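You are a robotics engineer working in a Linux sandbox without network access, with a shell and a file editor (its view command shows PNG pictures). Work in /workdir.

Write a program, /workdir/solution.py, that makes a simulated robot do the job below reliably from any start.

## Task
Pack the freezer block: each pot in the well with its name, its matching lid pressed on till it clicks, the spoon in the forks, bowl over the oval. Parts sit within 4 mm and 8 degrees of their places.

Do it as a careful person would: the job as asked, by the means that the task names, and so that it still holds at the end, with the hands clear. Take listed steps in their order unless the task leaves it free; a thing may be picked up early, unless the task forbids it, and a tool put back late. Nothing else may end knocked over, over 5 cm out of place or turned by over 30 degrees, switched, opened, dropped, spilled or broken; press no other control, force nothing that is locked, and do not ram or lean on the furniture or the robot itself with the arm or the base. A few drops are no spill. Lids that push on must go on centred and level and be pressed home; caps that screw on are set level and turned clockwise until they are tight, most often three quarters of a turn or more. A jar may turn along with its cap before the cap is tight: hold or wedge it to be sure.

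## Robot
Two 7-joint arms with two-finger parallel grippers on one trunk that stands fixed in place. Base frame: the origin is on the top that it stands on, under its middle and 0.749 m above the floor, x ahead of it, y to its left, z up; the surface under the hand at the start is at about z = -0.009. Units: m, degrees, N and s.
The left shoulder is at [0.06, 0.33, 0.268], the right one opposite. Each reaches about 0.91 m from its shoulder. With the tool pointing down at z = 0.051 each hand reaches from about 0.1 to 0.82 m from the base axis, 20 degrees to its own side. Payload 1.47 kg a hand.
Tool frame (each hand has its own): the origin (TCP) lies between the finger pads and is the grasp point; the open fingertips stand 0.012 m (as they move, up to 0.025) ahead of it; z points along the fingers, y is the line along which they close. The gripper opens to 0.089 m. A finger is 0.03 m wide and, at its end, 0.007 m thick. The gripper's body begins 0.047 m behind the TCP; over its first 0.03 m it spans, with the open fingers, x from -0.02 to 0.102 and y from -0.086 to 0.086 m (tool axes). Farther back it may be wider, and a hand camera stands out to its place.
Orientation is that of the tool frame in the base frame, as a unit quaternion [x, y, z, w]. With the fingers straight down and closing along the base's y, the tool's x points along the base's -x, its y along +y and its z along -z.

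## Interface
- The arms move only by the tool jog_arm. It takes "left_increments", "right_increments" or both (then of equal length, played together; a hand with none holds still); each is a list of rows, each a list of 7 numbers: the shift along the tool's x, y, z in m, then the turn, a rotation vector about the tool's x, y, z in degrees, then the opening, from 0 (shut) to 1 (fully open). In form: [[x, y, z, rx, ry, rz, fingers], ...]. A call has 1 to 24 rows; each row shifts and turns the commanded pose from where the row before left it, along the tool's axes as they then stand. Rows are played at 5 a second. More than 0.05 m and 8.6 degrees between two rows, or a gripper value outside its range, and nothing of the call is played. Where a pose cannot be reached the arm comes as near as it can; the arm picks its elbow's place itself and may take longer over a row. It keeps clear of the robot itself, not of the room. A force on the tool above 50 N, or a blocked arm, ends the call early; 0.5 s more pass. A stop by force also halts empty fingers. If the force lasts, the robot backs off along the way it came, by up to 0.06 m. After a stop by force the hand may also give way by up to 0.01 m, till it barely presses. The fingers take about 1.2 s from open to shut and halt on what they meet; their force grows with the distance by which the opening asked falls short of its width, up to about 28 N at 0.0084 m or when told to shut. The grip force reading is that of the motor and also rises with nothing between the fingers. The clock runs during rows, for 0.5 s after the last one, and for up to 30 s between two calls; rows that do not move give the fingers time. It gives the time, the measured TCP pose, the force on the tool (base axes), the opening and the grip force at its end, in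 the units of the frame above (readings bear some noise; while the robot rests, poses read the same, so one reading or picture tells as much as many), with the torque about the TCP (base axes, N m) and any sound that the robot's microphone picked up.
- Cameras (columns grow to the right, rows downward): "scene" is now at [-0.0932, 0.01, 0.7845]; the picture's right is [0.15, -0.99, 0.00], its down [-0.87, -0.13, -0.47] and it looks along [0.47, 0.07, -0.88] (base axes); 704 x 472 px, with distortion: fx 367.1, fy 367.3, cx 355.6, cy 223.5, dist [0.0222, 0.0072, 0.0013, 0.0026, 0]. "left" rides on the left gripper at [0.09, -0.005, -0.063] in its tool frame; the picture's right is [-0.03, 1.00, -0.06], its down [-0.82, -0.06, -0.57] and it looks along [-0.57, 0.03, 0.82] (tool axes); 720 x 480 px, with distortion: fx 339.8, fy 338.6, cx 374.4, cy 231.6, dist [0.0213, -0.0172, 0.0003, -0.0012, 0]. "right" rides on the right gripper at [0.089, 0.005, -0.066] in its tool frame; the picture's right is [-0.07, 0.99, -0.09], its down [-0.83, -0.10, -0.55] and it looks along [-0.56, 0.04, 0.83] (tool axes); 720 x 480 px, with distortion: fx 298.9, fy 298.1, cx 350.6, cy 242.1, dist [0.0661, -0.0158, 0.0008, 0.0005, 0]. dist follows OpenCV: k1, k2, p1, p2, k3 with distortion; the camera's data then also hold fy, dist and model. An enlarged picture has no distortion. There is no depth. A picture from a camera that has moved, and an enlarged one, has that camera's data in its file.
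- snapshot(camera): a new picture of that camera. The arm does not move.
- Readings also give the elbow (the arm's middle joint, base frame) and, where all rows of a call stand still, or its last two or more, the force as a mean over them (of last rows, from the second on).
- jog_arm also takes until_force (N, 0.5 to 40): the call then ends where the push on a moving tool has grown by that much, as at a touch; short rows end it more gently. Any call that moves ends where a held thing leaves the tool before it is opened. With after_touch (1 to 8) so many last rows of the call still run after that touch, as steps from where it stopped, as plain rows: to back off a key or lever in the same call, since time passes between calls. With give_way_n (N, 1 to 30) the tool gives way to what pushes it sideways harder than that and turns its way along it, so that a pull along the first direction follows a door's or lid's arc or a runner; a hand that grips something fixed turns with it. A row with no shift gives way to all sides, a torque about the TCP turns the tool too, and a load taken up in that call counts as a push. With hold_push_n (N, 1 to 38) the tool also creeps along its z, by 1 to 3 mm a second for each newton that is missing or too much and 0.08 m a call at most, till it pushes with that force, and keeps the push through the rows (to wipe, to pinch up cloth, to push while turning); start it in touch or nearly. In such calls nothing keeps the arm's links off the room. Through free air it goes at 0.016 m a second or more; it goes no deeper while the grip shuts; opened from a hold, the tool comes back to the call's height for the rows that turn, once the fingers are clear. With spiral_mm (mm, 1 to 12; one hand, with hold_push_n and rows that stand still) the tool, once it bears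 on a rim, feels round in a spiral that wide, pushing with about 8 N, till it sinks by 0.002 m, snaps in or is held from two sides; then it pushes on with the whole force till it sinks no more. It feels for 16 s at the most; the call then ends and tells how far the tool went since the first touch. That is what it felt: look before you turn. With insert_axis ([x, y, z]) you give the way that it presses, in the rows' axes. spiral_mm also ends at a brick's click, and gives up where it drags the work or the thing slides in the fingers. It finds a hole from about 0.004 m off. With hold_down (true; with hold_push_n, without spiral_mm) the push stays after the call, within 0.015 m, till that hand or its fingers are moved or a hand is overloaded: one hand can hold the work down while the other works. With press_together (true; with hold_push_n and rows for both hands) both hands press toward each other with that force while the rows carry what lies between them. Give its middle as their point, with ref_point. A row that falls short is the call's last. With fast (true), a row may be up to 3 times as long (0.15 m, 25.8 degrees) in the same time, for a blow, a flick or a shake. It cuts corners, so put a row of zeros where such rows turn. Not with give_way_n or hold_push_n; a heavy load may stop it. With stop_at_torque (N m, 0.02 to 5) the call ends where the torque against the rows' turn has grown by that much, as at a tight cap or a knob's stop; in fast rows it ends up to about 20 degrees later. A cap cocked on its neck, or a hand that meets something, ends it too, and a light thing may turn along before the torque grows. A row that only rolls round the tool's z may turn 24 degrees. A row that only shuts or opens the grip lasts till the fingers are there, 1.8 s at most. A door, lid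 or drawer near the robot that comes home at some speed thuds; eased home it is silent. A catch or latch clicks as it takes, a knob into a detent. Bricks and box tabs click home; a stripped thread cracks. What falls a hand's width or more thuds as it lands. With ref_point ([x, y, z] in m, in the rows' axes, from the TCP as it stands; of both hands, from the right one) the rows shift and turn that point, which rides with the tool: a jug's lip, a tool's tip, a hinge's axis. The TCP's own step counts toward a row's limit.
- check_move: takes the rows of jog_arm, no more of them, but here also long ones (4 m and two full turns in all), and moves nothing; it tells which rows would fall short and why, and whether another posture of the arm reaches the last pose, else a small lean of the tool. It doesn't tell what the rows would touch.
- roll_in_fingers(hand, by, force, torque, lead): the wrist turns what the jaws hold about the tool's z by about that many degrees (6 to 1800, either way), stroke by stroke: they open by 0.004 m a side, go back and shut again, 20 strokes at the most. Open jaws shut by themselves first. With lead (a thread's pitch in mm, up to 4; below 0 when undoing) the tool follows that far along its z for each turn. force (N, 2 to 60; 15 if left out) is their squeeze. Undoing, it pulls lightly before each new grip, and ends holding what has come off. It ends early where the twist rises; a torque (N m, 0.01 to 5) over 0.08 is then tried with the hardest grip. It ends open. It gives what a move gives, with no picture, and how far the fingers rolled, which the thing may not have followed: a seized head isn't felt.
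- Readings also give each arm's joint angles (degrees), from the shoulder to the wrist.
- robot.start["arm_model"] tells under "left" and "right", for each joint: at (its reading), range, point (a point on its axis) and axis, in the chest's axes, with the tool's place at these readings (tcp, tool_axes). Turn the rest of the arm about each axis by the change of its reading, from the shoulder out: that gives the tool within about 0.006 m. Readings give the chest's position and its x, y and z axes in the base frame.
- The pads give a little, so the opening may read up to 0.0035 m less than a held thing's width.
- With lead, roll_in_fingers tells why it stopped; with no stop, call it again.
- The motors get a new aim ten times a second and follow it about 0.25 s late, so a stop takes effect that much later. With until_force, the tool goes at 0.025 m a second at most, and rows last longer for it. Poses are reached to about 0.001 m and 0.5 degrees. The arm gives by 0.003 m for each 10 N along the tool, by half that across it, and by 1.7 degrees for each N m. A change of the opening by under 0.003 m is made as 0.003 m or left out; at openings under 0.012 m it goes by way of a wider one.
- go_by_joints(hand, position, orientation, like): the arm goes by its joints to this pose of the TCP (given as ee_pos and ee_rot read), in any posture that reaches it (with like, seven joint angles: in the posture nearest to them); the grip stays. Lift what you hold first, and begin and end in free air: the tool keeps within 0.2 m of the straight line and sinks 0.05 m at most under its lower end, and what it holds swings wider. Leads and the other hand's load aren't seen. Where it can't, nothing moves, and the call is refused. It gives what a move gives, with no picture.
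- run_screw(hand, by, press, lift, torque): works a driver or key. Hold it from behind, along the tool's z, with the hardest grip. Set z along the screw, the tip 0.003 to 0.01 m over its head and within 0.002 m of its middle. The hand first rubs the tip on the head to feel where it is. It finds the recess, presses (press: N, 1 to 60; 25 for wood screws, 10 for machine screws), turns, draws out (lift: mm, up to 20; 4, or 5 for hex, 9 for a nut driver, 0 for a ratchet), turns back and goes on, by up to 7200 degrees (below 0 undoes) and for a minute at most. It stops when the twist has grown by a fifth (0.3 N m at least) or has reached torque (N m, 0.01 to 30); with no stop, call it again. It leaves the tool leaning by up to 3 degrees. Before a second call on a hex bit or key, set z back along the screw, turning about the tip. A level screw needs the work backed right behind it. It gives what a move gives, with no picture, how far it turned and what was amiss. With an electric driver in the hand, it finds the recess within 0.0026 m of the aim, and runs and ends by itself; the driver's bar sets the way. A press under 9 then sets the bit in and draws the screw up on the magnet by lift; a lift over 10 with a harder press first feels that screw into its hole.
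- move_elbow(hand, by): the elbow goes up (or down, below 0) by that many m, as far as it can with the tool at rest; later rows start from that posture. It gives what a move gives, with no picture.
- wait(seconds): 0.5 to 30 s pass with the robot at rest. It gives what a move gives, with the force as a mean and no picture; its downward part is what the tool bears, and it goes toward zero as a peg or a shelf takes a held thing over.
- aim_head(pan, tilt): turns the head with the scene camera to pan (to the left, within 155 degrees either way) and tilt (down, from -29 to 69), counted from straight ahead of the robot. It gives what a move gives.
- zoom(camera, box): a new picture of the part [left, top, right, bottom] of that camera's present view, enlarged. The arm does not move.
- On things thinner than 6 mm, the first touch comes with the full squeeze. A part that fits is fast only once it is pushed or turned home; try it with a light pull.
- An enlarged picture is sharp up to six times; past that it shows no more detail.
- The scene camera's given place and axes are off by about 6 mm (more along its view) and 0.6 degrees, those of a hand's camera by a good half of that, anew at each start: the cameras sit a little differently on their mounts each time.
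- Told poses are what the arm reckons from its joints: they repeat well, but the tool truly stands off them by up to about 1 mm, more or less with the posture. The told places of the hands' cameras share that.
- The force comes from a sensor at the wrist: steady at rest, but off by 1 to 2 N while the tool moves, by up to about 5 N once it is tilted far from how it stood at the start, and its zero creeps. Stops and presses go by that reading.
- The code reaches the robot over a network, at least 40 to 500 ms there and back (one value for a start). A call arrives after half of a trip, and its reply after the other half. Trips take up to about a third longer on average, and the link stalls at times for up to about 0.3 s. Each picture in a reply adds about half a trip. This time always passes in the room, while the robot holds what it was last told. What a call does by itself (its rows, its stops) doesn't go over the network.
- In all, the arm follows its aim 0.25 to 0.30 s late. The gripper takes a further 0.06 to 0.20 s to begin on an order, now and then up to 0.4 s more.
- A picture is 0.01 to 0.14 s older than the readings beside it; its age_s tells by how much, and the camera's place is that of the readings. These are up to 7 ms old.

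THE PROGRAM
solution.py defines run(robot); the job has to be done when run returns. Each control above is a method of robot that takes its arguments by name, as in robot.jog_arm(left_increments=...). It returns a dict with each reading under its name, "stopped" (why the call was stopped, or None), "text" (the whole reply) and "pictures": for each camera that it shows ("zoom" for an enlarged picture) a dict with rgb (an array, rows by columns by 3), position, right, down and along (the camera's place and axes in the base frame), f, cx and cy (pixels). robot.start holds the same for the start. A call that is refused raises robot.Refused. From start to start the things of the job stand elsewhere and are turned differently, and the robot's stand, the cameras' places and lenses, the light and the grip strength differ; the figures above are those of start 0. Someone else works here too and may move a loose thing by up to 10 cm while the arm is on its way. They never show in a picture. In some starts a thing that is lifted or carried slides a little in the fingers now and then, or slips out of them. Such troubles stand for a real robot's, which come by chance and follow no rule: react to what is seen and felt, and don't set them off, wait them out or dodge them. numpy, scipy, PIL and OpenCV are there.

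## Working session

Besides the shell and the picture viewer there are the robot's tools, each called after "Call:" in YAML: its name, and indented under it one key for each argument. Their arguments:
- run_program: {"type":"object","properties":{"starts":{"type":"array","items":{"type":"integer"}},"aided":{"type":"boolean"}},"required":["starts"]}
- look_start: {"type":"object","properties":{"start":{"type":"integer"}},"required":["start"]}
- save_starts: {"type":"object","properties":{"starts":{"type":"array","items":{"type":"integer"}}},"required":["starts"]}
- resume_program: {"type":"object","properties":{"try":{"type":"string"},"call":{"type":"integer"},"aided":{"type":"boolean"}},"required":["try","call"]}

Start 0 reads:
time_s: 0.0
left_ee_pos: [0.3613, 0.2891, 0.3415]
left_ee_rot: [0.0, 1.0, 0.0, 0.0]
left_contact_force: [0.0, 0.0, 0.0]
left_torque: [0.0, 0.0, 0.0]
left_width: 0.0887
left_grip_force: 0.0
left_joint angles: [63.3, -46.0, -35.4, 127.2, -24.7, 92.7, -144.2]
left_elbow: [0.006, 0.5049, 0.502]
right_ee_pos: [0.3802, -0.0958, 0.3316]
right_ee_rot: [0.001, 1.0, 0.0, 0.0]
right_contact_force: [0.0, 0.0, 0.0]
right_torque: [0.0, 0.0, 0.0]
right_width: 0.0887
right_grip_force: 0.1
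right_joint angles: [46.8, -16.2, -9.0, 116.4, -2.6, 79.6, -141.4]
right_elbow: [0.044, -0.3589, 0.564]
chest position: [-0.0, -0.0, 0.2678]
chest axes: [[1.0, 0.0001, 0.0], [-0.0001, 1.0, 0.0], [0.0, 0.0, 1.0]]
head pan, tilt: [8.5, 61.7]
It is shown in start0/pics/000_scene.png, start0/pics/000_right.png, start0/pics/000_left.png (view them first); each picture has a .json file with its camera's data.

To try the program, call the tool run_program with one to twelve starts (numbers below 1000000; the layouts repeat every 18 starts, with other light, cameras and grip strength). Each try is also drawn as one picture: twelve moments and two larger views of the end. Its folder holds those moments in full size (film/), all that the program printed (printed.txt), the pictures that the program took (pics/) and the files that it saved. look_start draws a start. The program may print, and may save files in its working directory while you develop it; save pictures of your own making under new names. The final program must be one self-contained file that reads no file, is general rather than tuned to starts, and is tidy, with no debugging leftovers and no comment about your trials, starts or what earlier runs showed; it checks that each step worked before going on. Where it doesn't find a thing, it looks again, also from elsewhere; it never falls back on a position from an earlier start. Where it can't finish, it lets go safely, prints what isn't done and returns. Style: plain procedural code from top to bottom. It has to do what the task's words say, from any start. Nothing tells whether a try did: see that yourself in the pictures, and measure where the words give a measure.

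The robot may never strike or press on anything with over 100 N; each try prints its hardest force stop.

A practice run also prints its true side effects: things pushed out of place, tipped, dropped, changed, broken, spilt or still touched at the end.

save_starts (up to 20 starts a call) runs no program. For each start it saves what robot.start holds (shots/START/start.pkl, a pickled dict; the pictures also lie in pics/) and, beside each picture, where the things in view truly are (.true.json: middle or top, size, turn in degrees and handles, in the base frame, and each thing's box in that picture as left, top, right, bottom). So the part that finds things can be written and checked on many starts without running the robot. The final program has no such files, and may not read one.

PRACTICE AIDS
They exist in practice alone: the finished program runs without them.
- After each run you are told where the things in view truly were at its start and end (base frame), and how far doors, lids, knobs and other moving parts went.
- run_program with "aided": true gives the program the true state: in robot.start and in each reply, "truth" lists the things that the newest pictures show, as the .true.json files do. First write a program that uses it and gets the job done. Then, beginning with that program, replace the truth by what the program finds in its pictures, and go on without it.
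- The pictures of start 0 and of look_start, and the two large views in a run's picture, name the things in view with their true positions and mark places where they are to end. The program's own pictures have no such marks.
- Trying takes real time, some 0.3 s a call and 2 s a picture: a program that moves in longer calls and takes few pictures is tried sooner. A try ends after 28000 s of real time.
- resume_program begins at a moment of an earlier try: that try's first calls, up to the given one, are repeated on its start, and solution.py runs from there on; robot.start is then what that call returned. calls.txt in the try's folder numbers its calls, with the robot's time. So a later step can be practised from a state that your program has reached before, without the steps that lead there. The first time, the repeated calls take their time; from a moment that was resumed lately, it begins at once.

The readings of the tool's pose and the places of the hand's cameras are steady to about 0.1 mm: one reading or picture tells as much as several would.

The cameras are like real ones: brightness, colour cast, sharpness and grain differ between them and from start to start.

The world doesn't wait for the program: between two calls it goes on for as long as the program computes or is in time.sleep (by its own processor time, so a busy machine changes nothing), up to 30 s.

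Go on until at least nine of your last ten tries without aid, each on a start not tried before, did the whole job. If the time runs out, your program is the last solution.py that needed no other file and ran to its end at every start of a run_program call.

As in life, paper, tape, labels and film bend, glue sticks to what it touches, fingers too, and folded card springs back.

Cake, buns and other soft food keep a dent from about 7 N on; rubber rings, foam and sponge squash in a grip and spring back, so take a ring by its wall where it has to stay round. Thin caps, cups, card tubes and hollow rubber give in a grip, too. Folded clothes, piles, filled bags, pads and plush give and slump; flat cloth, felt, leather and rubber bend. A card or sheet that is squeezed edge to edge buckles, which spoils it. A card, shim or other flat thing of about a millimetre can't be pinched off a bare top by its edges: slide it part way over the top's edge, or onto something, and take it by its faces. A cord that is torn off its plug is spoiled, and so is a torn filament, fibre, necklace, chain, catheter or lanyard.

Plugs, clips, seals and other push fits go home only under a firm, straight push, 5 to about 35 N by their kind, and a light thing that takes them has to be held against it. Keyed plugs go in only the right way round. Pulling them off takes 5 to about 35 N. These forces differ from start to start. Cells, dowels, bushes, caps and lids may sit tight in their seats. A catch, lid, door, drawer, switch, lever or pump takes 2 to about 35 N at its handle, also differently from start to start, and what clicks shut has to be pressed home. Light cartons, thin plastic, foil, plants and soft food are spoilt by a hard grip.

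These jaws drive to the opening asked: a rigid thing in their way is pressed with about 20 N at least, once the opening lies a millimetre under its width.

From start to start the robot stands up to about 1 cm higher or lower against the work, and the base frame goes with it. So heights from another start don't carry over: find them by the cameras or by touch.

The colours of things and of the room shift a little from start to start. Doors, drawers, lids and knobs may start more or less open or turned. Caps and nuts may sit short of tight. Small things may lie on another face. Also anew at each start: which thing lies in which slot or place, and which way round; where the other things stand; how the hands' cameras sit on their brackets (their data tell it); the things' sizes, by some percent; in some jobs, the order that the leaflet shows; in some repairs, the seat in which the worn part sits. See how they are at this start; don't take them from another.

```bash
cd /workdir; ls -laR . | head -50; cat start0/pics/*.json; nproc; free -g; python3 -c "import cv2, numpy, scipy; print(cv2.__version__, numpy.__version__, scipy.__version__)"; pip list 2>/dev/null
```

```text
.:
total 16
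drwxr-xr-x  4 agent agent 4096 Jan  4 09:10 .
drwxr-xr-x 22 root  root  4096 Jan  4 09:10 ..
drwxr-xr-x  2 agent agent 4096 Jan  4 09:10 pics
drwxr-xr-x  3 agent agent 4096 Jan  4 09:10 start0

./pics:
total 8
drwxr-xr-x 2 agent agent 4096 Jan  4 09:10 .
drwxr-xr-x 4 agent agent 4096 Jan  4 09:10 ..

./start0:
total 12
drwxr-xr-x 3 agent agent 4096 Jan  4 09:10 .
drwxr-xr-x 4 agent agent 4096 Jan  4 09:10 ..
drwxr-xr-x 2 agent agent 4096 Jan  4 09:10 pics

./start0/pics:
total 1396
drwxr-xr-x 2 agent agent   4096 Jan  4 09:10 .
drwxr-xr-x 3 agent agent   4096 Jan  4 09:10 ..
-rw-r--r-- 1 agent agent    276 Jan  1  1970 000_left.json
-rw-r--r-- 1 agent agent 487068 Jan  1  1970 000_left.png
-rw-r--r-- 1 agent agent    275 Jan  1  1970 000_right.json
-rw-r--r-- 1 agent agent 426623 Jan  1  1970 000_right.png
-rw-r--r-- 1 agent agent    272 Jan  1  1970 000_scene.json
-rw-r--r-- 1 agent agent 488307 Jan  1  1970 000_scene.png
{"position": [0.2702, 0.2856, 0.4055], "right": [0.0256, 0.9979, 0.0593], "down": [0.8224, -0.0548, 0.5663], "along": [0.5684, 0.0344, -0.822], "f": 339.8, "cx": 374.4, "cy": 231.6, "fy": 338.6, "dist": [0.0213, -0.0172, 0.0003, -0.0012, 0], "model": "radial", "age_s": 0.056}{"position": [0.2903, -0.0908, 0.3983], "right": [0.0681, 0.9937, 0.089], "down": [0.8288, -0.1061, 0.5493], "along": [0.5553, 0.0363, -0.8308], "f": 298.9, "cx": 350.6, "cy": 242.1, "fy": 298.1, "dist": [0.0661, -0.0158, 0.0008, 0.0005, 0], "model": "radial", "age_s": 0.05}{"position": [-0.0932, 0.01, 0.7845], "right": [0.1478, -0.989, 0.0], "down": [-0.8706, -0.1301, -0.4745], "along": [0.4693, 0.0701, -0.8802], "f": 367.1, "cx": 355.6, "cy": 223.5, "fy": 367.3, "dist": [0.0222, 0.0072, 0.0013, 0.0026, 0], "model": "radial", "age_s": 0.05}2
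               total        used        free      shared  buff/cache   available
Mem:               3           0           3           0           0           3
Swap:              0           0           0
4.12.0 2.3.5 1.16.1
```

View /workdir/start0/pics/000_scene.png

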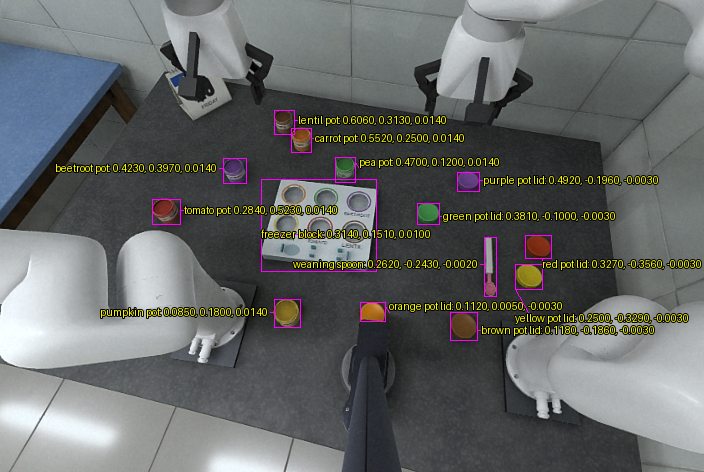

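View /workdir/start0/pics/000_right.png

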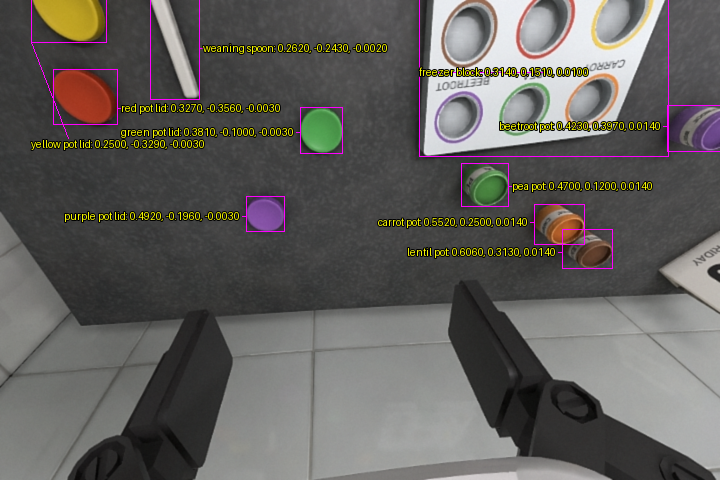

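View /workdir/start0/pics/000_left.png

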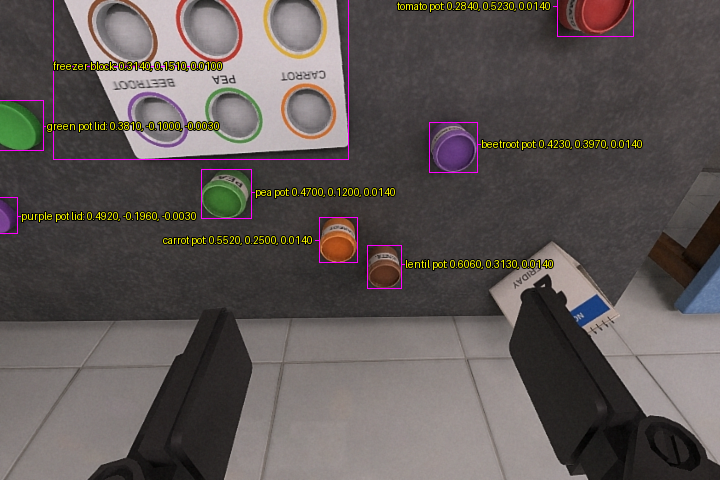

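Call:
save_starts:
  starts: [0,1,2,3,4,5,6,7,8,9,10,11,12,13,14,15,16,17,18,19]

```text
shots/0: start.pkl, pics/000_scene.true.json, pics/000_right.true.json, pics/000_left.true.json
shots/1: start.pkl, pics/000_scene.true.json, pics/000_right.true.json, pics/000_left.true.json
shots/2: start.pkl, pics/000_scene.true.json, pics/000_right.true.json, pics/000_left.true.json
shots/3: start.pkl, pics/000_scene.true.json, pics/000_right.true.json, pics/000_left.true.json
shots/4: start.pkl, pics/000_scene.true.json, pics/000_right.true.json, pics/000_left.true.json
shots/5: start.pkl, pics/000_scene.true.json, pics/000_right.true.json, pics/000_left.true.json
shots/6: start.pkl, pics/000_scene.true.json, pics/000_right.true.json, pics/000_left.true.json
shots/7: start.pkl, pics/000_scene.true.json, pics/000_right.true.json, pics/000_left.true.json
shots/8: start.pkl, pics/000_scene.true.json, pics/000_right.true.json, pics/000_left.true.json
shots/9: start.pkl, pics/000_scene.true.json, pics/000_right.true.json, pics/000_left.true.json
shots/10: start.pkl, pics/000_scene.true.json, pics/000_right.true.json, pics/000_left.true.json
shots/11: start.pkl, pics/000_scene.true.json, pics/000_right.true.json, pics/000_left.true.json
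shots/12: start.pkl, pics/000_scene.true.json, pics/000_right.true.json, pics/000_left.true.json
shots/13: start.pkl, pics/000_scene.true.json, pics/000_right.true.json, pics/000_left.true.json
shots/14: start.pkl, pics/000_scene.true.json, pics/000_right.true.json, pics/000_left.true.json
shots/15: start.pkl, pics/000_scene.true.json, pics/000_right.true.json, pics/000_left.true.json
shots/16: start.pkl, pics/000_scene.true.json, pics/000_right.true.json, pics/000_left.true.json
shots/17: start.pkl, pics/000_scene.true.json, pics/000_right.true.json, pics/000_left.true.json
shots/18: start.pkl, pics/000_scene.true.json, pics/000_right.true.json, pics/000_left.true.json
shots/19: start.pkl, pics/000_scene.true.json, pics/000_right.true.json, pics/000_left.true.json
```

Call:
look_start:
  start: 1

```text
time_s: 0.0
left_ee_pos: [0.3483, 0.1782, 0.3502]
left_ee_rot: [0.001, 1.0, 0.0, 0.0]
left_contact_force: [0.0, 0.0, 0.0]
left_torque: [0.0, 0.0, 0.0]
left_width: 0.0888
left_grip_force: 0.0
left_joint angles: [60.4, -32.8, -23.4, 123.9, -12.4, 86.9, -138.9]
left_elbow: [0.0201, 0.4432, 0.54]
right_ee_pos: [0.4478, -0.1162, 0.286]
right_ee_rot: [0.0, 1.0, 0.0, 0.0]
right_contact_force: [0.0, 0.0, 0.0]
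right_torque: [0.0, 0.0, 0.0]
right_width: 0.0888
right_grip_force: 0.1
right_joint angles: [35.8, -6.9, -6.5, 114.9, -0.8, 72.0, -150.5]
right_elbow: [0.077, -0.3251, 0.5649]
chest position: [-0.0, 0.0, 0.2678]
chest axes: [[1.0, 0.0, 0.0], [0.0, 1.0, 0.0], [0.0, 0.0, 1.0]]
head pan, tilt: [5.1, 61.6]
pictures: runs/002_start1/pics/000_scene.png, runs/002_start1/pics/000_right.png, runs/002_start1/pics/000_left.png
```

```bash
cd /workdir; cat shots/0/pics/000_scene.true.json; echo; python3 -c "
import pickle
d=pickle.load(open('shots/0/start.pkl','rb'))
for k,v in d.items():
    if k=='pictures':
        for c,p in v.items(): print(c,{a:(b if a!='rgb' else b.shape) for a,b in p.items()})
    else: print(k,repr(v))
"; ls shots/0/pics
```

```text
{"time_s": 0.0, "things": [{"name": "freezer block", "centre": [0.314, 0.151, 0.01], "size": [0.244, 0.209, 0.038], "yaw": -89.0, "tilt": 0, "foot_top_z": [-0.009, 0.028], "box": [261, 179, 376, 271]}, {"name": "carrot pot", "centre": [0.552, 0.25, 0.014], "size": [0.051, 0.051, 0.047], "yaw": -111.0, "tilt": 0, "foot_top_z": [-0.009, 0.037], "box": [291, 128, 311, 152]}, {"name": "pea pot", "centre": [0.47, 0.12, 0.014], "size": [0.051, 0.051, 0.047], "yaw": -115.0, "tilt": 0, "foot_top_z": [-0.009, 0.037], "box": [335, 157, 355, 182]}, {"name": "beetroot pot", "centre": [0.423, 0.397, 0.014], "size": [0.051, 0.051, 0.047], "yaw": 172.0, "tilt": 0, "foot_top_z": [-0.009, 0.037], "box": [223, 158, 246, 183]}, {"name": "pumpkin pot", "centre": [0.085, 0.18, 0.014], "size": [0.051, 0.051, 0.047], "yaw": 24.0, "tilt": 0, "foot_top_z": [-0.009, 0.037], "box": [274, 299, 300, 327]}, {"name": "tomato pot", "centre": [0.284, 0.523, 0.014], "size": [0.051, 0.051, 0.047], "yaw": 6.0, "tilt": 0, "foot_top_z": [-0.009, 0.037], "box": [152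, 199, 180, 224]}, {"name": "lentil pot", "centre": [0.606, 0.313, 0.014], "size": [0.051, 0.051, 0.047], "yaw": 15.0, "tilt": 0, "foot_top_z": [-0.009, 0.037], "box": [274, 110, 294, 134]}, {"name": "weaning spoon", "centre": [0.262, -0.243, -0.002], "size": [0.142, 0.024, 0.014], "yaw": 0.0, "tilt": 0, "foot_top_z": [-0.009, 0.005], "box": [484, 237, 496, 296]}, {"name": "orange pot lid", "centre": [0.112, 0.005, -0.003], "size": [0.053, 0.053, 0.012], "yaw": -178.0, "tilt": 0, "foot_top_z": [-0.009, 0.003], "box": [360, 302, 385, 321]}, {"name": "green pot lid", "centre": [0.381, -0.1, -0.003], "size": [0.053, 0.053, 0.012], "yaw": -21.0, "tilt": 0, "foot_top_z": [-0.009, 0.003], "box": [417, 203, 439, 224]}, {"name": "purple pot lid", "centre": [0.492, -0.196, -0.003], "size": [0.053, 0.053, 0.012], "yaw": -132.0, "tilt": 0, "foot_top_z": [-0.009, 0.003], "box": [457, 172, 479, 191]}, {"name": "yellow pot lid", "centre": [0.25, -0.329, -0.003], "size": [0.053, 0.053, 0.012], "yaw": -137.0, "tilt": 0, "foot_top_z": [-0.009, 0.003], "box": [515, 264, 542, 289]}, {"name": "red pot lid", "centre": [0.327, -0.356, -0.003], "size": [0.053, 0.053, 0.012], "yaw": -17.0, "tilt": 0, "foot_top_z": [-0.009, 0.003], "box": [525, 235, 551, 258]}, {"name": "brown pot lid", "centre": [0.118, -0.186, -0.003], "size": [0.053, 0.053, 0.012], "yaw": 172.0, "tilt": 0, "foot_top_z": [-0.009, 0.003], "box": [450, 312, 477, 340]}]}
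stopped None
text 'time_s: 0.0\nleft_ee_pos: [0.3613, 0.2891, 0.3415]\nleft_ee_rot: [0.0, 1.0, 0.0, 0.0]\nleft_contact_force: [0.0, 0.0, 0.0]\nleft_torque: [0.0, 0.0, 0.0]\nleft_width: 0.0887\nleft_grip_force: 0.0\nleft_joint angles: [63.3, -46.0, -35.4, 127.2, -24.7, 92.7, -144.2]\nleft_elbow: [0.006, 0.5049, 0.502]\nright_ee_pos: [0.3802, -0.0958, 0.3316]\nright_ee_rot: [0.001, 1.0, 0.0, 0.0]\nright_contact_force: [0.0, 0.0, 0.0]\nright_torque: [0.0, 0.0, 0.0]\nright_width: 0.0887\nright_grip_force: 0.1\nright_joint angles: [46.8, -16.2, -9.0, 116.4, -2.6, 79.6, -141.4]\nright_elbow: [0.044, -0.3589, 0.564]\nchest position: [-0.0, -0.0, 0.2678]\nchest axes: [[1.0, 0.0001, 0.0], [-0.0001, 1.0, 0.0], [0.0, 0.0, 1.0]]\nhead pan, tilt: [8.5, 61.7]'
time_s 0.0
left_ee_pos [0.3613, 0.2891, 0.3415]
left_ee_rot [0.0, 1.0, 0.0, 0.0]
left_contact_force [0.0, 0.0, 0.0]
left_torque [0.0, 0.0, 0.0]
left_width 0.0887
left_grip_force 0.0
left_joint angles [63.3, -46.0, -35.4, 127.2, -24.7, 92.7, -144.2]
left_elbow [0.006, 0.5049, 0.502]
right_ee_pos [0.3802, -0.0958, 0.3316]
right_ee_rot [0.001, 1.0, 0.0, 0.0]
right_contact_force [0.0, 0.0, 0.0]
right_torque [0.0, 0.0, 0.0]
right_width 0.0887
right_grip_force 0.1
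right_joint angles [46.8, -16.2, -9.0, 116.4, -2.6, 79.6, -141.4]
right_elbow [0.044, -0.3589, 0.564]
chest position [-0.0, -0.0, 0.2678]
chest axes [[1.0, 0.0001, 0.0], [-0.0001, 1.0, 0.0], [0.0, 0.0, 1.0]]
head pan, tilt [8.5, 61.7]
scene {'position': array([-0.0932,  0.01  ,  0.7845]), 'right': array([ 0.1478, -0.989 ,  0.    ]), 'down': array([-0.8706, -0.1301, -0.4745]), 'along': array([ 0.4693,  0.0701, -0.8802]), 'f': 367.1, 'cx': 355.6, 'cy': 223.5, 'fy': 367.3, 'dist': array([0.0222, 0.0072, 0.0013, 0.0026, 0.    ]), 'model': 'radial', 'age_s': 0.05, 'rgb': (472, 704, 3)}
right {'position': array([ 0.2903, -0.0908,  0.3983]), 'right': array([0.0681, 0.9937, 0.089 ]), 'down': array([ 0.8288, -0.1061,  0.5493]), 'along': array([ 0.5553,  0.0363, -0.8308]), 'f': 298.9, 'cx': 350.6, 'cy': 242.1, 'fy': 298.1, 'dist': array([ 0.0661, -0.0158,  0.0008,  0.0005,  0.    ]), 'model': 'radial', 'age_s': 0.05, 'rgb': (480, 720, 3)}
left {'position': array([0.2702, 0.2856, 0.4055]), 'right': array([0.0256, 0.9979, 0.0593]), 'down': array([ 0.8224, -0.0548,  0.5663]), 'along': array([ 0.5684,  0.0344, -0.822 ]), 'f': 339.8, 'cx': 374.4, 'cy': 231.6, 'fy': 338.6, 'dist': array([ 0.0213, -0.0172,  0.0003, -0.0012,  0.    ]), 'model': 'radial', 'age_s': 0.056, 'rgb': (480, 720, 3)}
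arm_model {'left': {'at': [63.3, -45.97, -35.44, 127.23, -24.69, 92.66, -144.22], 'range': [[-175.0, 175.0], [-116.0, 118.0], [-175.0, 175.0], [-3.0, 181.0], [-175.0, 175.0], [-95.0, 178.0], [-175.0, 175.0]], 'point': [[0.06, 0.33, 0.0], [0.06, 0.33, 0.0], [-0.0347, 0.5182, 0.2037], [0.0059, 0.5053, 0.2344], [0.2998, 0.3335, 0.3205], [0.2998, 0.3335, 0.3205], [0.3614, 0.2891, 0.2234]], 'axis': [[0.0, 0.0, -1.0], [0.8934, 0.4493, 0.0], [0.323, -0.6424, -0.695], [0.5468, 0.7261, -0.417], [-0.8105, 0.584, -0.0459], [0.5846, 0.8113, 0.0003], [0.0002, -0.0006, 1.0]], 'slides': [False, False, False, False, False, False, False], 'tcp': [0.3614, 0.2892, 0.0736], 'tool_axes': [[-1.0, -0.0002, 0.0002], [-0.0002, 1.0, 0.0006], [-0.0002, 0.0006, -1.0]]}, 'right': {'at': [46.75, -16.22, -9.03, 116.39, -2.56, 79.63, -141.36], 'range': [[-175.0, 175.0], [-116.0, 118.0], [-175.0, 175.0], [-3.0, 181.0], [-175.0, 175.0], [-95.0, 178.0], [-175.0, 175.0]], 'point': [[0.06, -0.33, 0.0], [0.06, -0.33, 0.0], [0.0039, -0.3896, 0.2814], [0.044, -0.359, 0.2959], [0.3206, -0.1431, 0.3105], [0.3206, -0.1431, 0.3105], [0.3801, -0.0958, 0.2136]], 'axis': [[0.0, 0.0, 1.0], [-0.7284, 0.6852, 0.0], [-0.1914, -0.2035, 0.9602], [-0.6161, 0.7864, 0.0438], [0.7695, 0.6129, -0.1796], [-0.623, 0.7822, 0.0], [0.0003, 0.0002, -1.0]], 'slides': [False, False, False, False, False, False, False], 'tcp': [0.3801, -0.0957, 0.0638], 'tool_axes': [[-1.0, 0.0018, -0.0003], [0.0018, 1.0, 0.0002], [0.0003, 0.0002, -1.0]]}}
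000_left.json
000_left.png
000_left.true.json
000_right.json
000_right.png
000_right.true.json
000_scene.json
000_scene.png
000_scene.true.json
```

```bash
cd /workdir; mkdir -p v; python3 -c "
import cv2,numpy as np
for k in range(3):
    ims=[cv2.imread(f'shots/{i}/pics/000_scene.png') for i in range(6*k,6*k+6)]
    cv2.imwrite(f'v/sc{k}.png',np.vstack([np.hstack(ims[j:j+2]) for j in (0,2,4)]))
"
```

```text
(no output)
```

View /workdir/v/sc0.png

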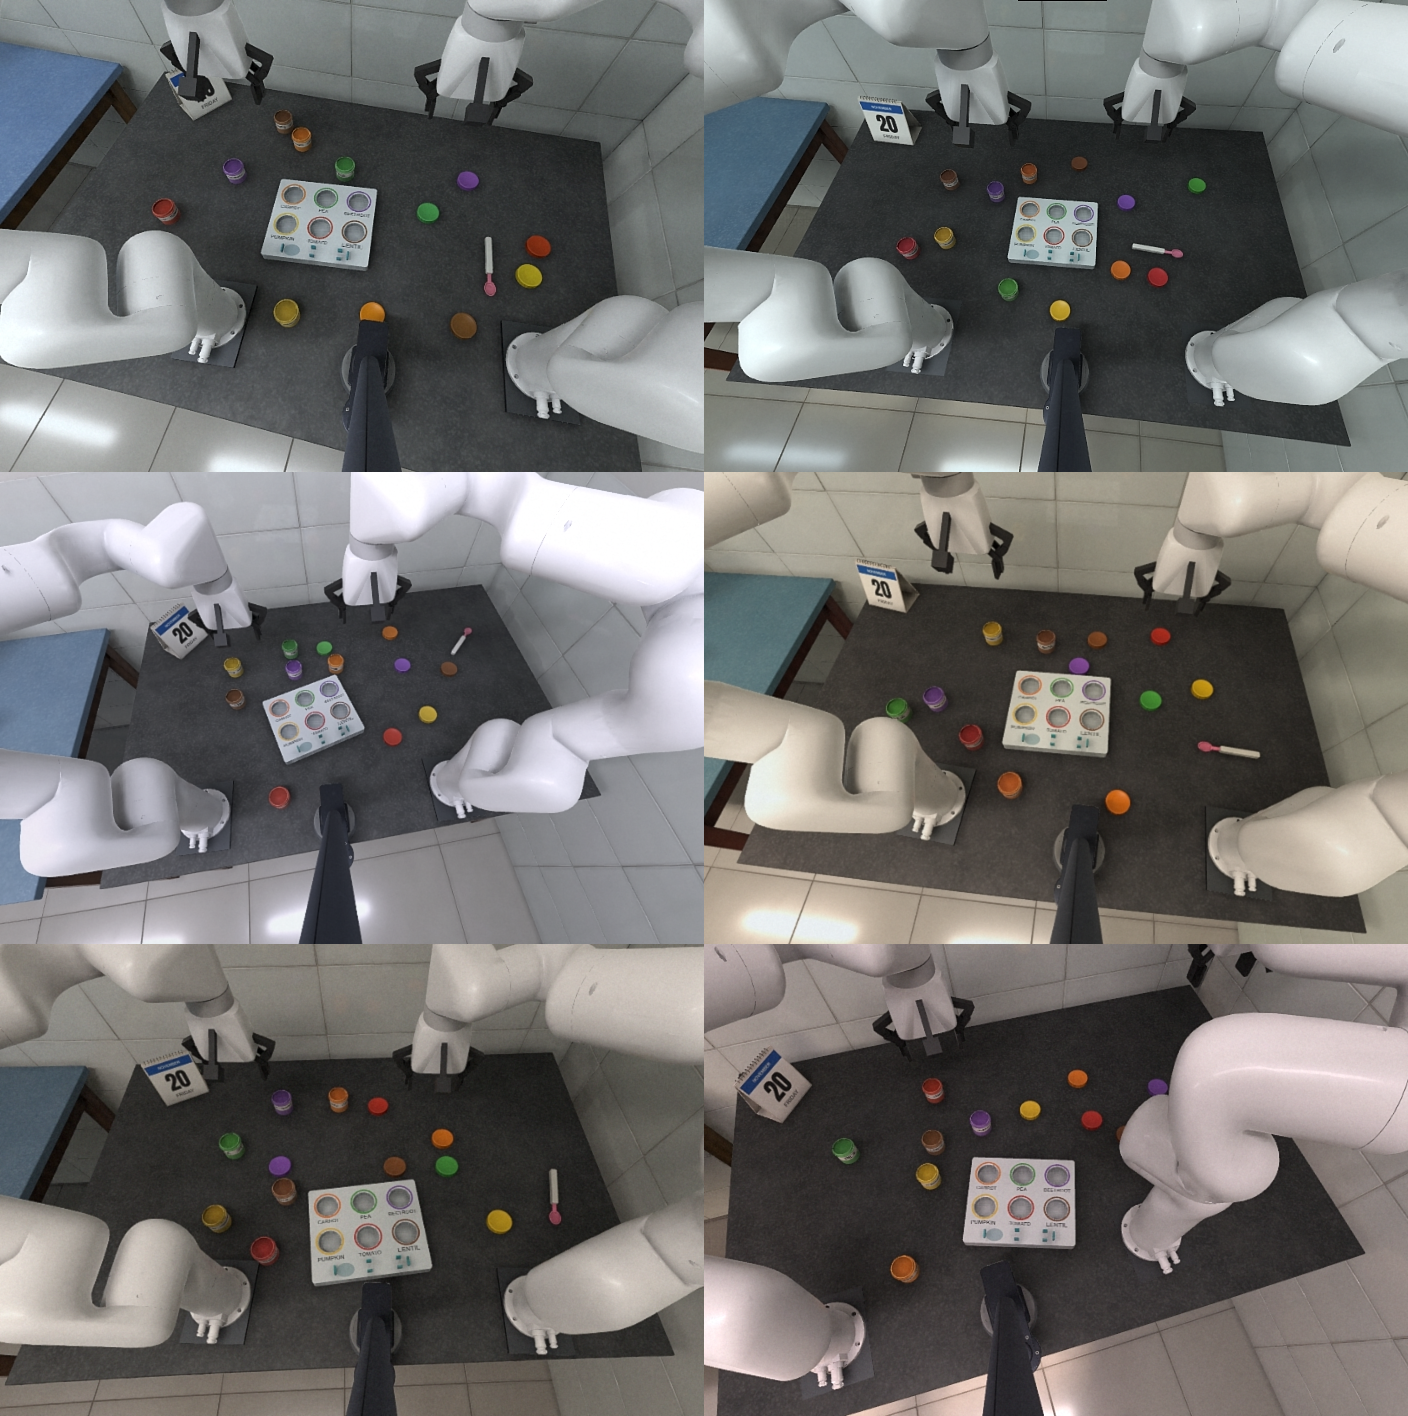

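View /workdir/v/sc1.png

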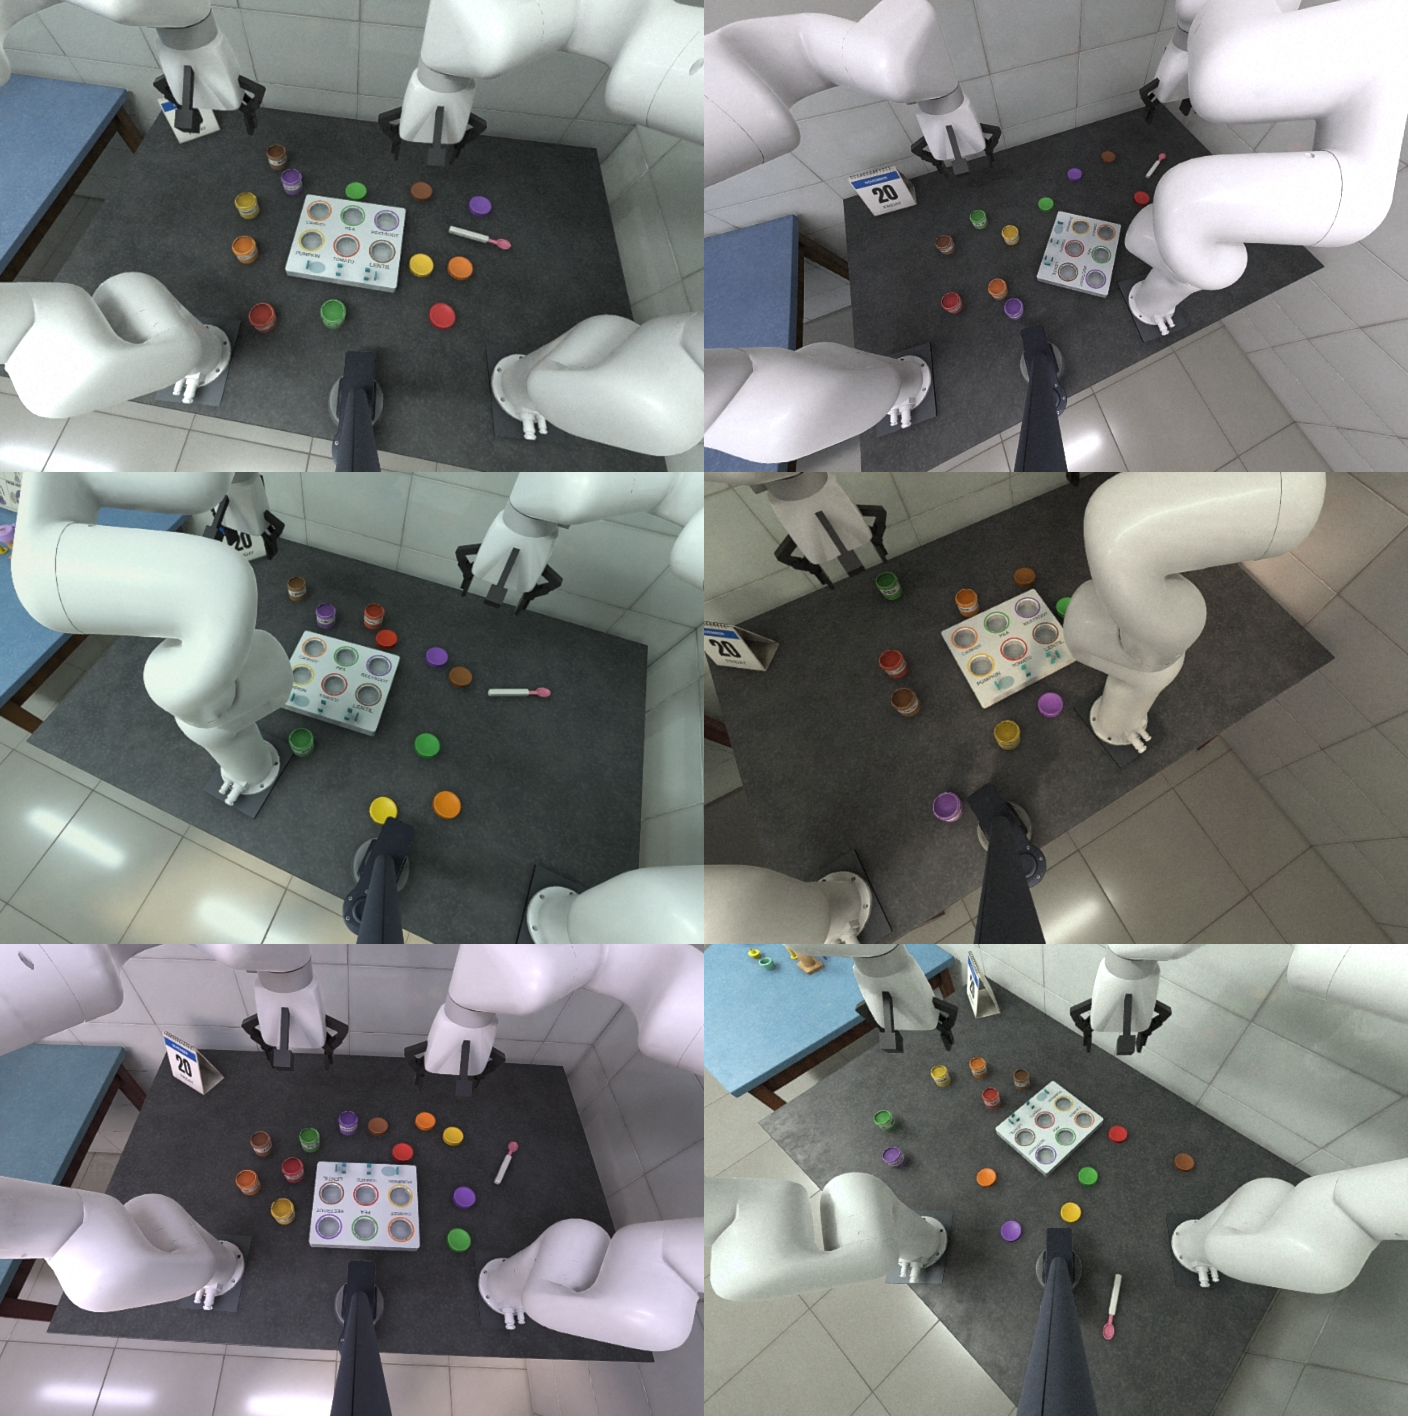

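View /workdir/v/sc2.png

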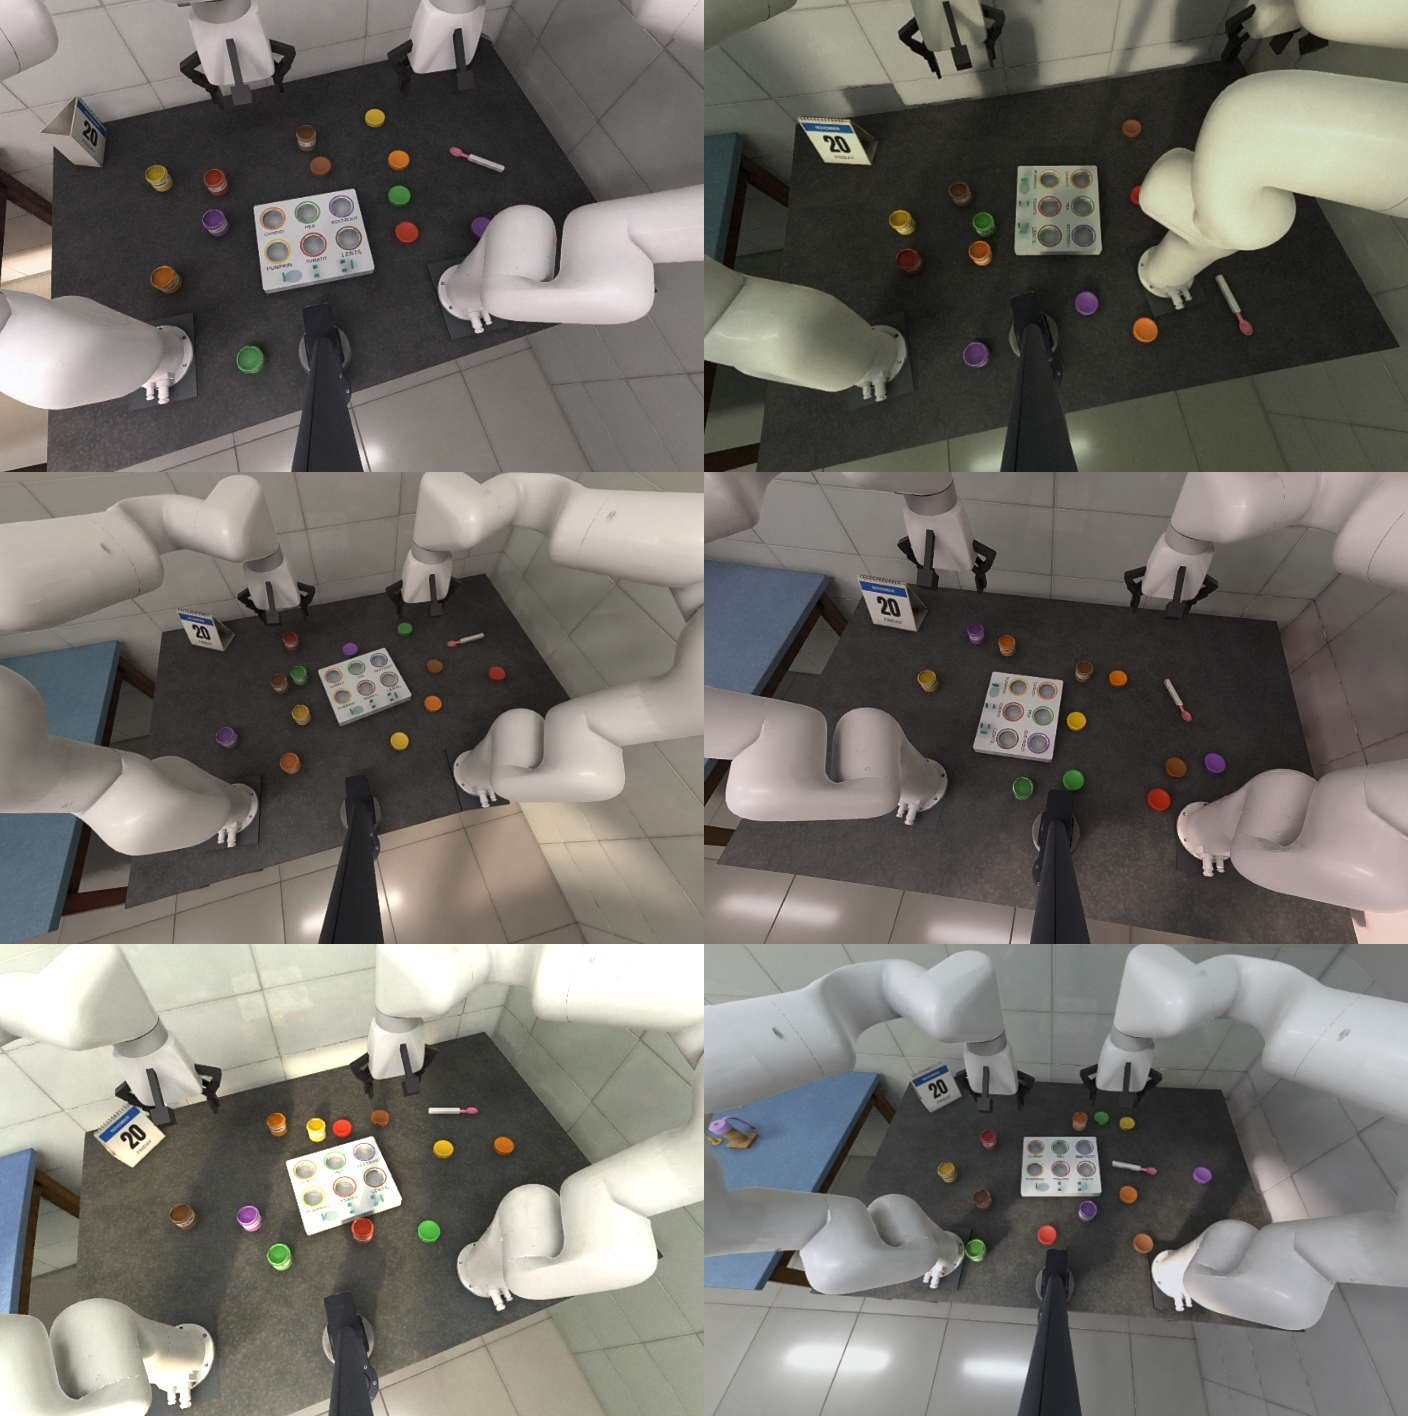

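```bash
cd /workdir; cat > tr.py <<'E'
import json,pickle,numpy as np
def truth(i):
    T={}
    for c in ('scene','left','right'):
        for t in json.load(open(f'shots/{i}/pics/000_{c}.true.json'))['things']: T[t['name']]=t
    return T
def start(i): return pickle.load(open(f'shots/{i}/start.pkl','rb'))
E
python3 -c "
from tr import *
for i in range(20):
    T=truth(i); s=start(i)
    b=T['freezer block']; sp=T.get('weaning spoon')
    p=[t for n,t in T.items() if n.endswith('pot')]; l=[t for n,t in T.items() if n.endswith('lid')]
    print(i,len(T),'B',b['centre'][:2],b['size'],b['yaw'],b['foot_top_z'],'P',set(tuple(x['size']) for x in p),'L',set(tuple(x['size']) for x in l),set(x['tilt'] for x in T.values()),'S',sp and (sp['centre'][:2],sp['size'],sp['yaw']))
for i in range(20):
    s=start(i); print(i,s['left_ee_pos'],s['right_ee_pos'],s['left_joint angles'],s['right_joint angles'],s['head pan, tilt'])
"
```

```text
0 14 B [0.314, 0.151] [0.244, 0.209, 0.038] -89.0 [-0.009, 0.028] P {(0.051, 0.051, 0.047)} L {(0.053, 0.053, 0.012)} {0} S ([0.262, -0.243], [0.142, 0.024, 0.014], 0.0)
1 14 B [0.35, 0.057] [0.225, 0.193, 0.035] -90.0 [0.0, 0.035] P {(0.047, 0.047, 0.043)} L {(0.049, 0.049, 0.011)} {0} S ([0.322, -0.217], [0.131, 0.022, 0.013], 84.0)
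2 15 B [0.306, 0.035] [0.247, 0.212, 0.038] -72.0 [-0.006, 0.032] P {(0.051, 0.051, 0.047)} L {(0.053, 0.053, 0.012)} {0} S ([0.549, -0.509], [0.144, 0.025, 0.014], 138.0)
3 14 B [0.32, 0.098] [0.248, 0.213, 0.038] -86.0 [-0.007, 0.031] P {(0.052, 0.052, 0.048)} L {(0.054, 0.054, 0.012)} {0} S ([0.284, -0.321], [0.145, 0.025, 0.014], -91.0)
4 15 B [0.219, 0.026] [0.259, 0.222, 0.04] -81.0 [-0.008, 0.032] P {(0.054, 0.054, 0.05)} L {(0.056, 0.056, 0.013)} {0} S ([0.321, -0.427], [0.151, 0.026, 0.015], -10.0)
5 13 B [0.208, -0.091] [0.229, 0.196, 0.035] -110.0 [-0.001, 0.035] P {(0.048, 0.048, 0.044)} L {(0.05, 0.05, 0.011)} {0} S ([0.303, -0.505], [0.133, 0.023, 0.013], -78.0)
6 14 B [0.359, 0.05] [0.256, 0.22, 0.04] -95.0 [-0.003, 0.036] P {(0.053, 0.053, 0.049)} L {(0.056, 0.056, 0.013)} {0} S ([0.402, -0.271], [0.15, 0.026, 0.015], 76.0)
7 13 B [0.266, -0.197] [0.238, 0.204, 0.037] 147.0 [-0.007, 0.029] P {(0.05, 0.05, 0.046)} L {(0.052, 0.052, 0.012)} {0} S ([0.518, -0.581], [0.139, 0.024, 0.014], 127.0)
8 14 B [0.338, 0.263] [0.254, 0.218, 0.039] -82.0 [-0.008, 0.031] P {(0.053, 0.053, 0.049)} L {(0.055, 0.055, 0.013)} {0} S ([0.506, -0.142], [0.148, 0.025, 0.015], 117.0)
9 12 B [0.356, -0.235] [0.259, 0.222, 0.04] -94.0 [-0.005, 0.035] P {(0.054, 0.054, 0.05)} L {(0.056, 0.056, 0.013)} {0} S ([0.485, -0.718], [0.151, 0.026, 0.015], 79.0)
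10 14 B [0.237, -0.001] [0.255, 0.219, 0.039] 91.0 [-0.002, 0.037] P {(0.053, 0.053, 0.049)} L {(0.055, 0.055, 0.013)} {0} S ([0.389, -0.374], [0.149, 0.026, 0.015], 153.0)
11 14 B [0.387, 0.029] [0.23, 0.198, 0.035] 137.0 [-0.003, 0.033] P {(0.048, 0.048, 0.044)} L {(0.05, 0.05, 0.012)} {0} S ([-0.072, -0.12], [0.134, 0.023, 0.013], -15.0)
12 14 B [0.256, -0.019] [0.248, 0.213, 0.038] -91.0 [-0.005, 0.033] P {(0.052, 0.052, 0.048)} L {(0.054, 0.054, 0.012)} {0} S ([0.39, -0.478], [0.145, 0.025, 0.014], -128.0)
13 13 B [0.286, -0.137] [0.237, 0.204, 0.037] 164.0 [-0.003, 0.034] P {(0.049, 0.049, 0.045)} L {(0.051, 0.051, 0.012)} {0} S ([-0.053, -0.441], [0.138, 0.024, 0.014], 1.0)
14 14 B [0.391, -0.058] [0.245, 0.21, 0.038] -75.0 [-0.007, 0.03] P {(0.051, 0.051, 0.047)} L {(0.053, 0.053, 0.012)} {0} S ([0.528, -0.445], [0.143, 0.024, 0.014], -80.0)
15 14 B [0.276, 0.13] [0.227, 0.195, 0.035] -179.0 [-0.001, 0.034] P {(0.047, 0.047, 0.044)} L {(0.049, 0.049, 0.011)} {0} S ([0.388, -0.276], [0.133, 0.023, 0.013], 26.0)
16 14 B [0.361, -0.074] [0.242, 0.208, 0.037] -86.0 [-0.001, 0.036] P {(0.05, 0.05, 0.046)} L {(0.052, 0.052, 0.012)} {0} S ([0.512, -0.442], [0.141, 0.024, 0.014], 74.0)
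17 14 B [0.384, 0.01] [0.259, 0.222, 0.04] -85.0 [-0.009, 0.031] P {(0.054, 0.054, 0.05)} L {(0.056, 0.056, 0.013)} {0} S ([0.399, -0.243], [0.151, 0.026, 0.015], 81.0)
18 14 B [0.314, 0.151] [0.244, 0.209, 0.038] -89.0 [-0.009, 0.028] P {(0.051, 0.051, 0.047)} L {(0.053, 0.053, 0.012)} {0} S ([0.262, -0.243], [0.142, 0.024, 0.014], 0.0)
19 15 B [0.35, 0.057] [0.225, 0.193, 0.035] -90.0 [0.0, 0.035] P {(0.047, 0.047, 0.043)} L {(0.049, 0.049, 0.011)} {0} S ([0.322, -0.217], [0.131, 0.022, 0.013], 84.0)
0 [0.3613, 0.2891, 0.3415] [0.3802, -0.0958, 0.3316] [63.3, -46.0, -35.4, 127.2, -24.7, 92.7, -144.2] [46.8, -16.2, -9.0, 116.4, -2.6, 79.6, -141.4] [8.5, 61.7]
1 [0.3483, 0.1782, 0.3502] [0.4478, -0.1162, 0.286] [60.4, -32.8, -23.4, 123.9, -12.4, 86.9, -138.9] [35.8, -6.9, -6.5, 114.9, -0.8, 72.0, -150.5] [5.1, 61.6]
2 [0.424, 0.1859, 0.2542] [0.3738, -0.1156, 0.3358] [73.6, -23.7, -45.5, 128.4, -17.8, 69.6, -142.9] [53.4, -20.0, -15.8, 118.4, -5.4, 80.9, -140.6] [-7.2, 63.4]
3 [0.4226, 0.2729, 0.337] [0.4494, -0.1107, 0.2763] [69.1, -34.2, -44.3, 119.4, -23.1, 86.8, -148.6] [33.7, -5.9, -4.1, 115.4, -0.4, 70.4, -150.3] [9.6, 62.3]
4 [0.4514, 0.2852, 0.2629] [0.4504, -0.1051, 0.2438] [86.6, -44.6, -61.5, 124.7, -38.5, 82.4, -140.1] [26.7, -4.2, 3.2, 119.1, 0.2, 65.0, -150.3] [1.2, 60.6]
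5 [0.4628, -0.0073, 0.2455] [0.3706, -0.5058, 0.3511] [27.5, 10.3, 13.5, 101.7, -2.5, 68.3, -138.2] [-58.7, -25.8, 22.4, 119.4, 9.6, 84.8, 141.4] [-18.6, 64.2]
6 [0.3781, 0.2668, 0.3391] [0.383, -0.0824, 0.2987] [41.7, -33.2, -22.2, 126.3, -11.9, 84.9, -156.0] [40.9, -14.0, -3.0, 119.9, -0.8, 74.1, -141.8] [5.4, 59.9]
7 [0.3901, 0.0349, 0.324] [0.3972, -0.4403, 0.3375] [35.7, -7.2, 5.6, 109.1, 0.7, 78.1, -138.9] [-56.8, -28.6, 29.7, 121.9, 13.8, 83.7, 148.2] [-18.4, 60.3]
8 [0.4086, 0.4934, 0.2669] [0.4625, 0.0127, 0.2894] [-60.2, -21.0, 30.9, 128.3, 10.8, 70.2, 145.0] [28.6, 10.1, 13.1, 94.8, -2.4, 75.3, -137.9] [26.7, 60.6]
9 [0.4618, -0.0293, 0.2978] [0.4111, -0.4915, 0.3147] [34.0, 12.0, 8.9, 90.8, -1.9, 77.4, -136.9] [-60.1, -21.2, 29.6, 120.8, 10.6, 78.1, 145.6] [-35.1, 66.2]
10 [0.369, 0.1319, 0.3429] [0.3671, -0.135, 0.3055] [44.0, -21.9, -9.1, 119.5, -3.4, 82.2, -144.0] [59.3, -24.5, -22.1, 126.1, -9.2, 77.0, -138.9] [3.3, 63.1]
11 [0.3804, 0.2649, 0.3175] [0.3778, -0.0999, 0.3181] [67.2, -42.1, -39.0, 128.6, -25.2, 86.9, -142.6] [47.3, -17.2, -9.8, 119.4, -2.8, 77.6, -141.5] [1.1, 66.1]
12 [0.3896, 0.04, 0.3269] [0.3718, -0.2757, 0.3057] [34.4, -7.9, 6.4, 109.3, 0.9, 78.6, -139.4] [61.1, -42.7, -36.4, 132.1, -23.8, 84.9, -145.2] [-12.0, 66.5]
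13 [0.4624, -0.0119, 0.3175] [0.3453, -0.5263, 0.3072] [27.6, 9.9, 14.3, 90.4, -2.5, 79.9, -137.9] [-54.6, -27.3, 16.0, 128.7, 7.4, 77.6, 138.1] [-16.5, 67.8]
14 [0.4459, 0.1234, 0.2807] [0.414, -0.2065, 0.2853] [42.6, -8.0, -13.6, 116.8, -2.0, 71.0, -150.3] [65.3, -26.6, -38.4, 127.0, -16.7, 75.0, -145.5] [-8.4, 61.3]
15 [0.3839, 0.2568, 0.3277] [0.4398, -0.1443, 0.2706] [67.7, -40.2, -38.6, 126.1, -23.7, 87.5, -142.7] [66.4, -13.2, -36.9, 120.9, -8.4, 70.0, -146.8] [8.9, 62.8]
16 [0.4244, 0.1838, 0.2938] [0.413, -0.2088, 0.2592] [72.7, -24.0, -42.7, 122.7, -16.5, 76.0, -143.4] [65.2, -26.5, -39.6, 131.0, -17.5, 70.9, -145.4] [-15.6, 59.9]
17 [0.3573, 0.161, 0.3204] [0.3766, -0.1062, 0.3298] [49.7, -28.1, -15.7, 127.2, -7.5, 80.0, -143.0] [53.8, -18.5, -15.6, 118.2, -5.0, 79.7, -140.1] [4.7, 61.1]
18 [0.4748, 0.4088, 0.2903] [0.458, -0.0659, 0.2778] [-67.4, -18.0, 49.9, 117.9, 14.2, 74.4, 157.2] [27.9, 0.0, 5.7, 108.7, 0.0, 71.3, -146.4] [14.7, 61.8]
19 [0.4557, 0.2775, 0.2442] [0.4313, -0.1691, 0.3019] [87.4, -42.4, -64.1, 126.4, -38.2, 78.2, -140.2] [66.0, -18.6, -36.8, 119.6, -11.3, 75.8, -146.4] [14.3, 61.6]
```

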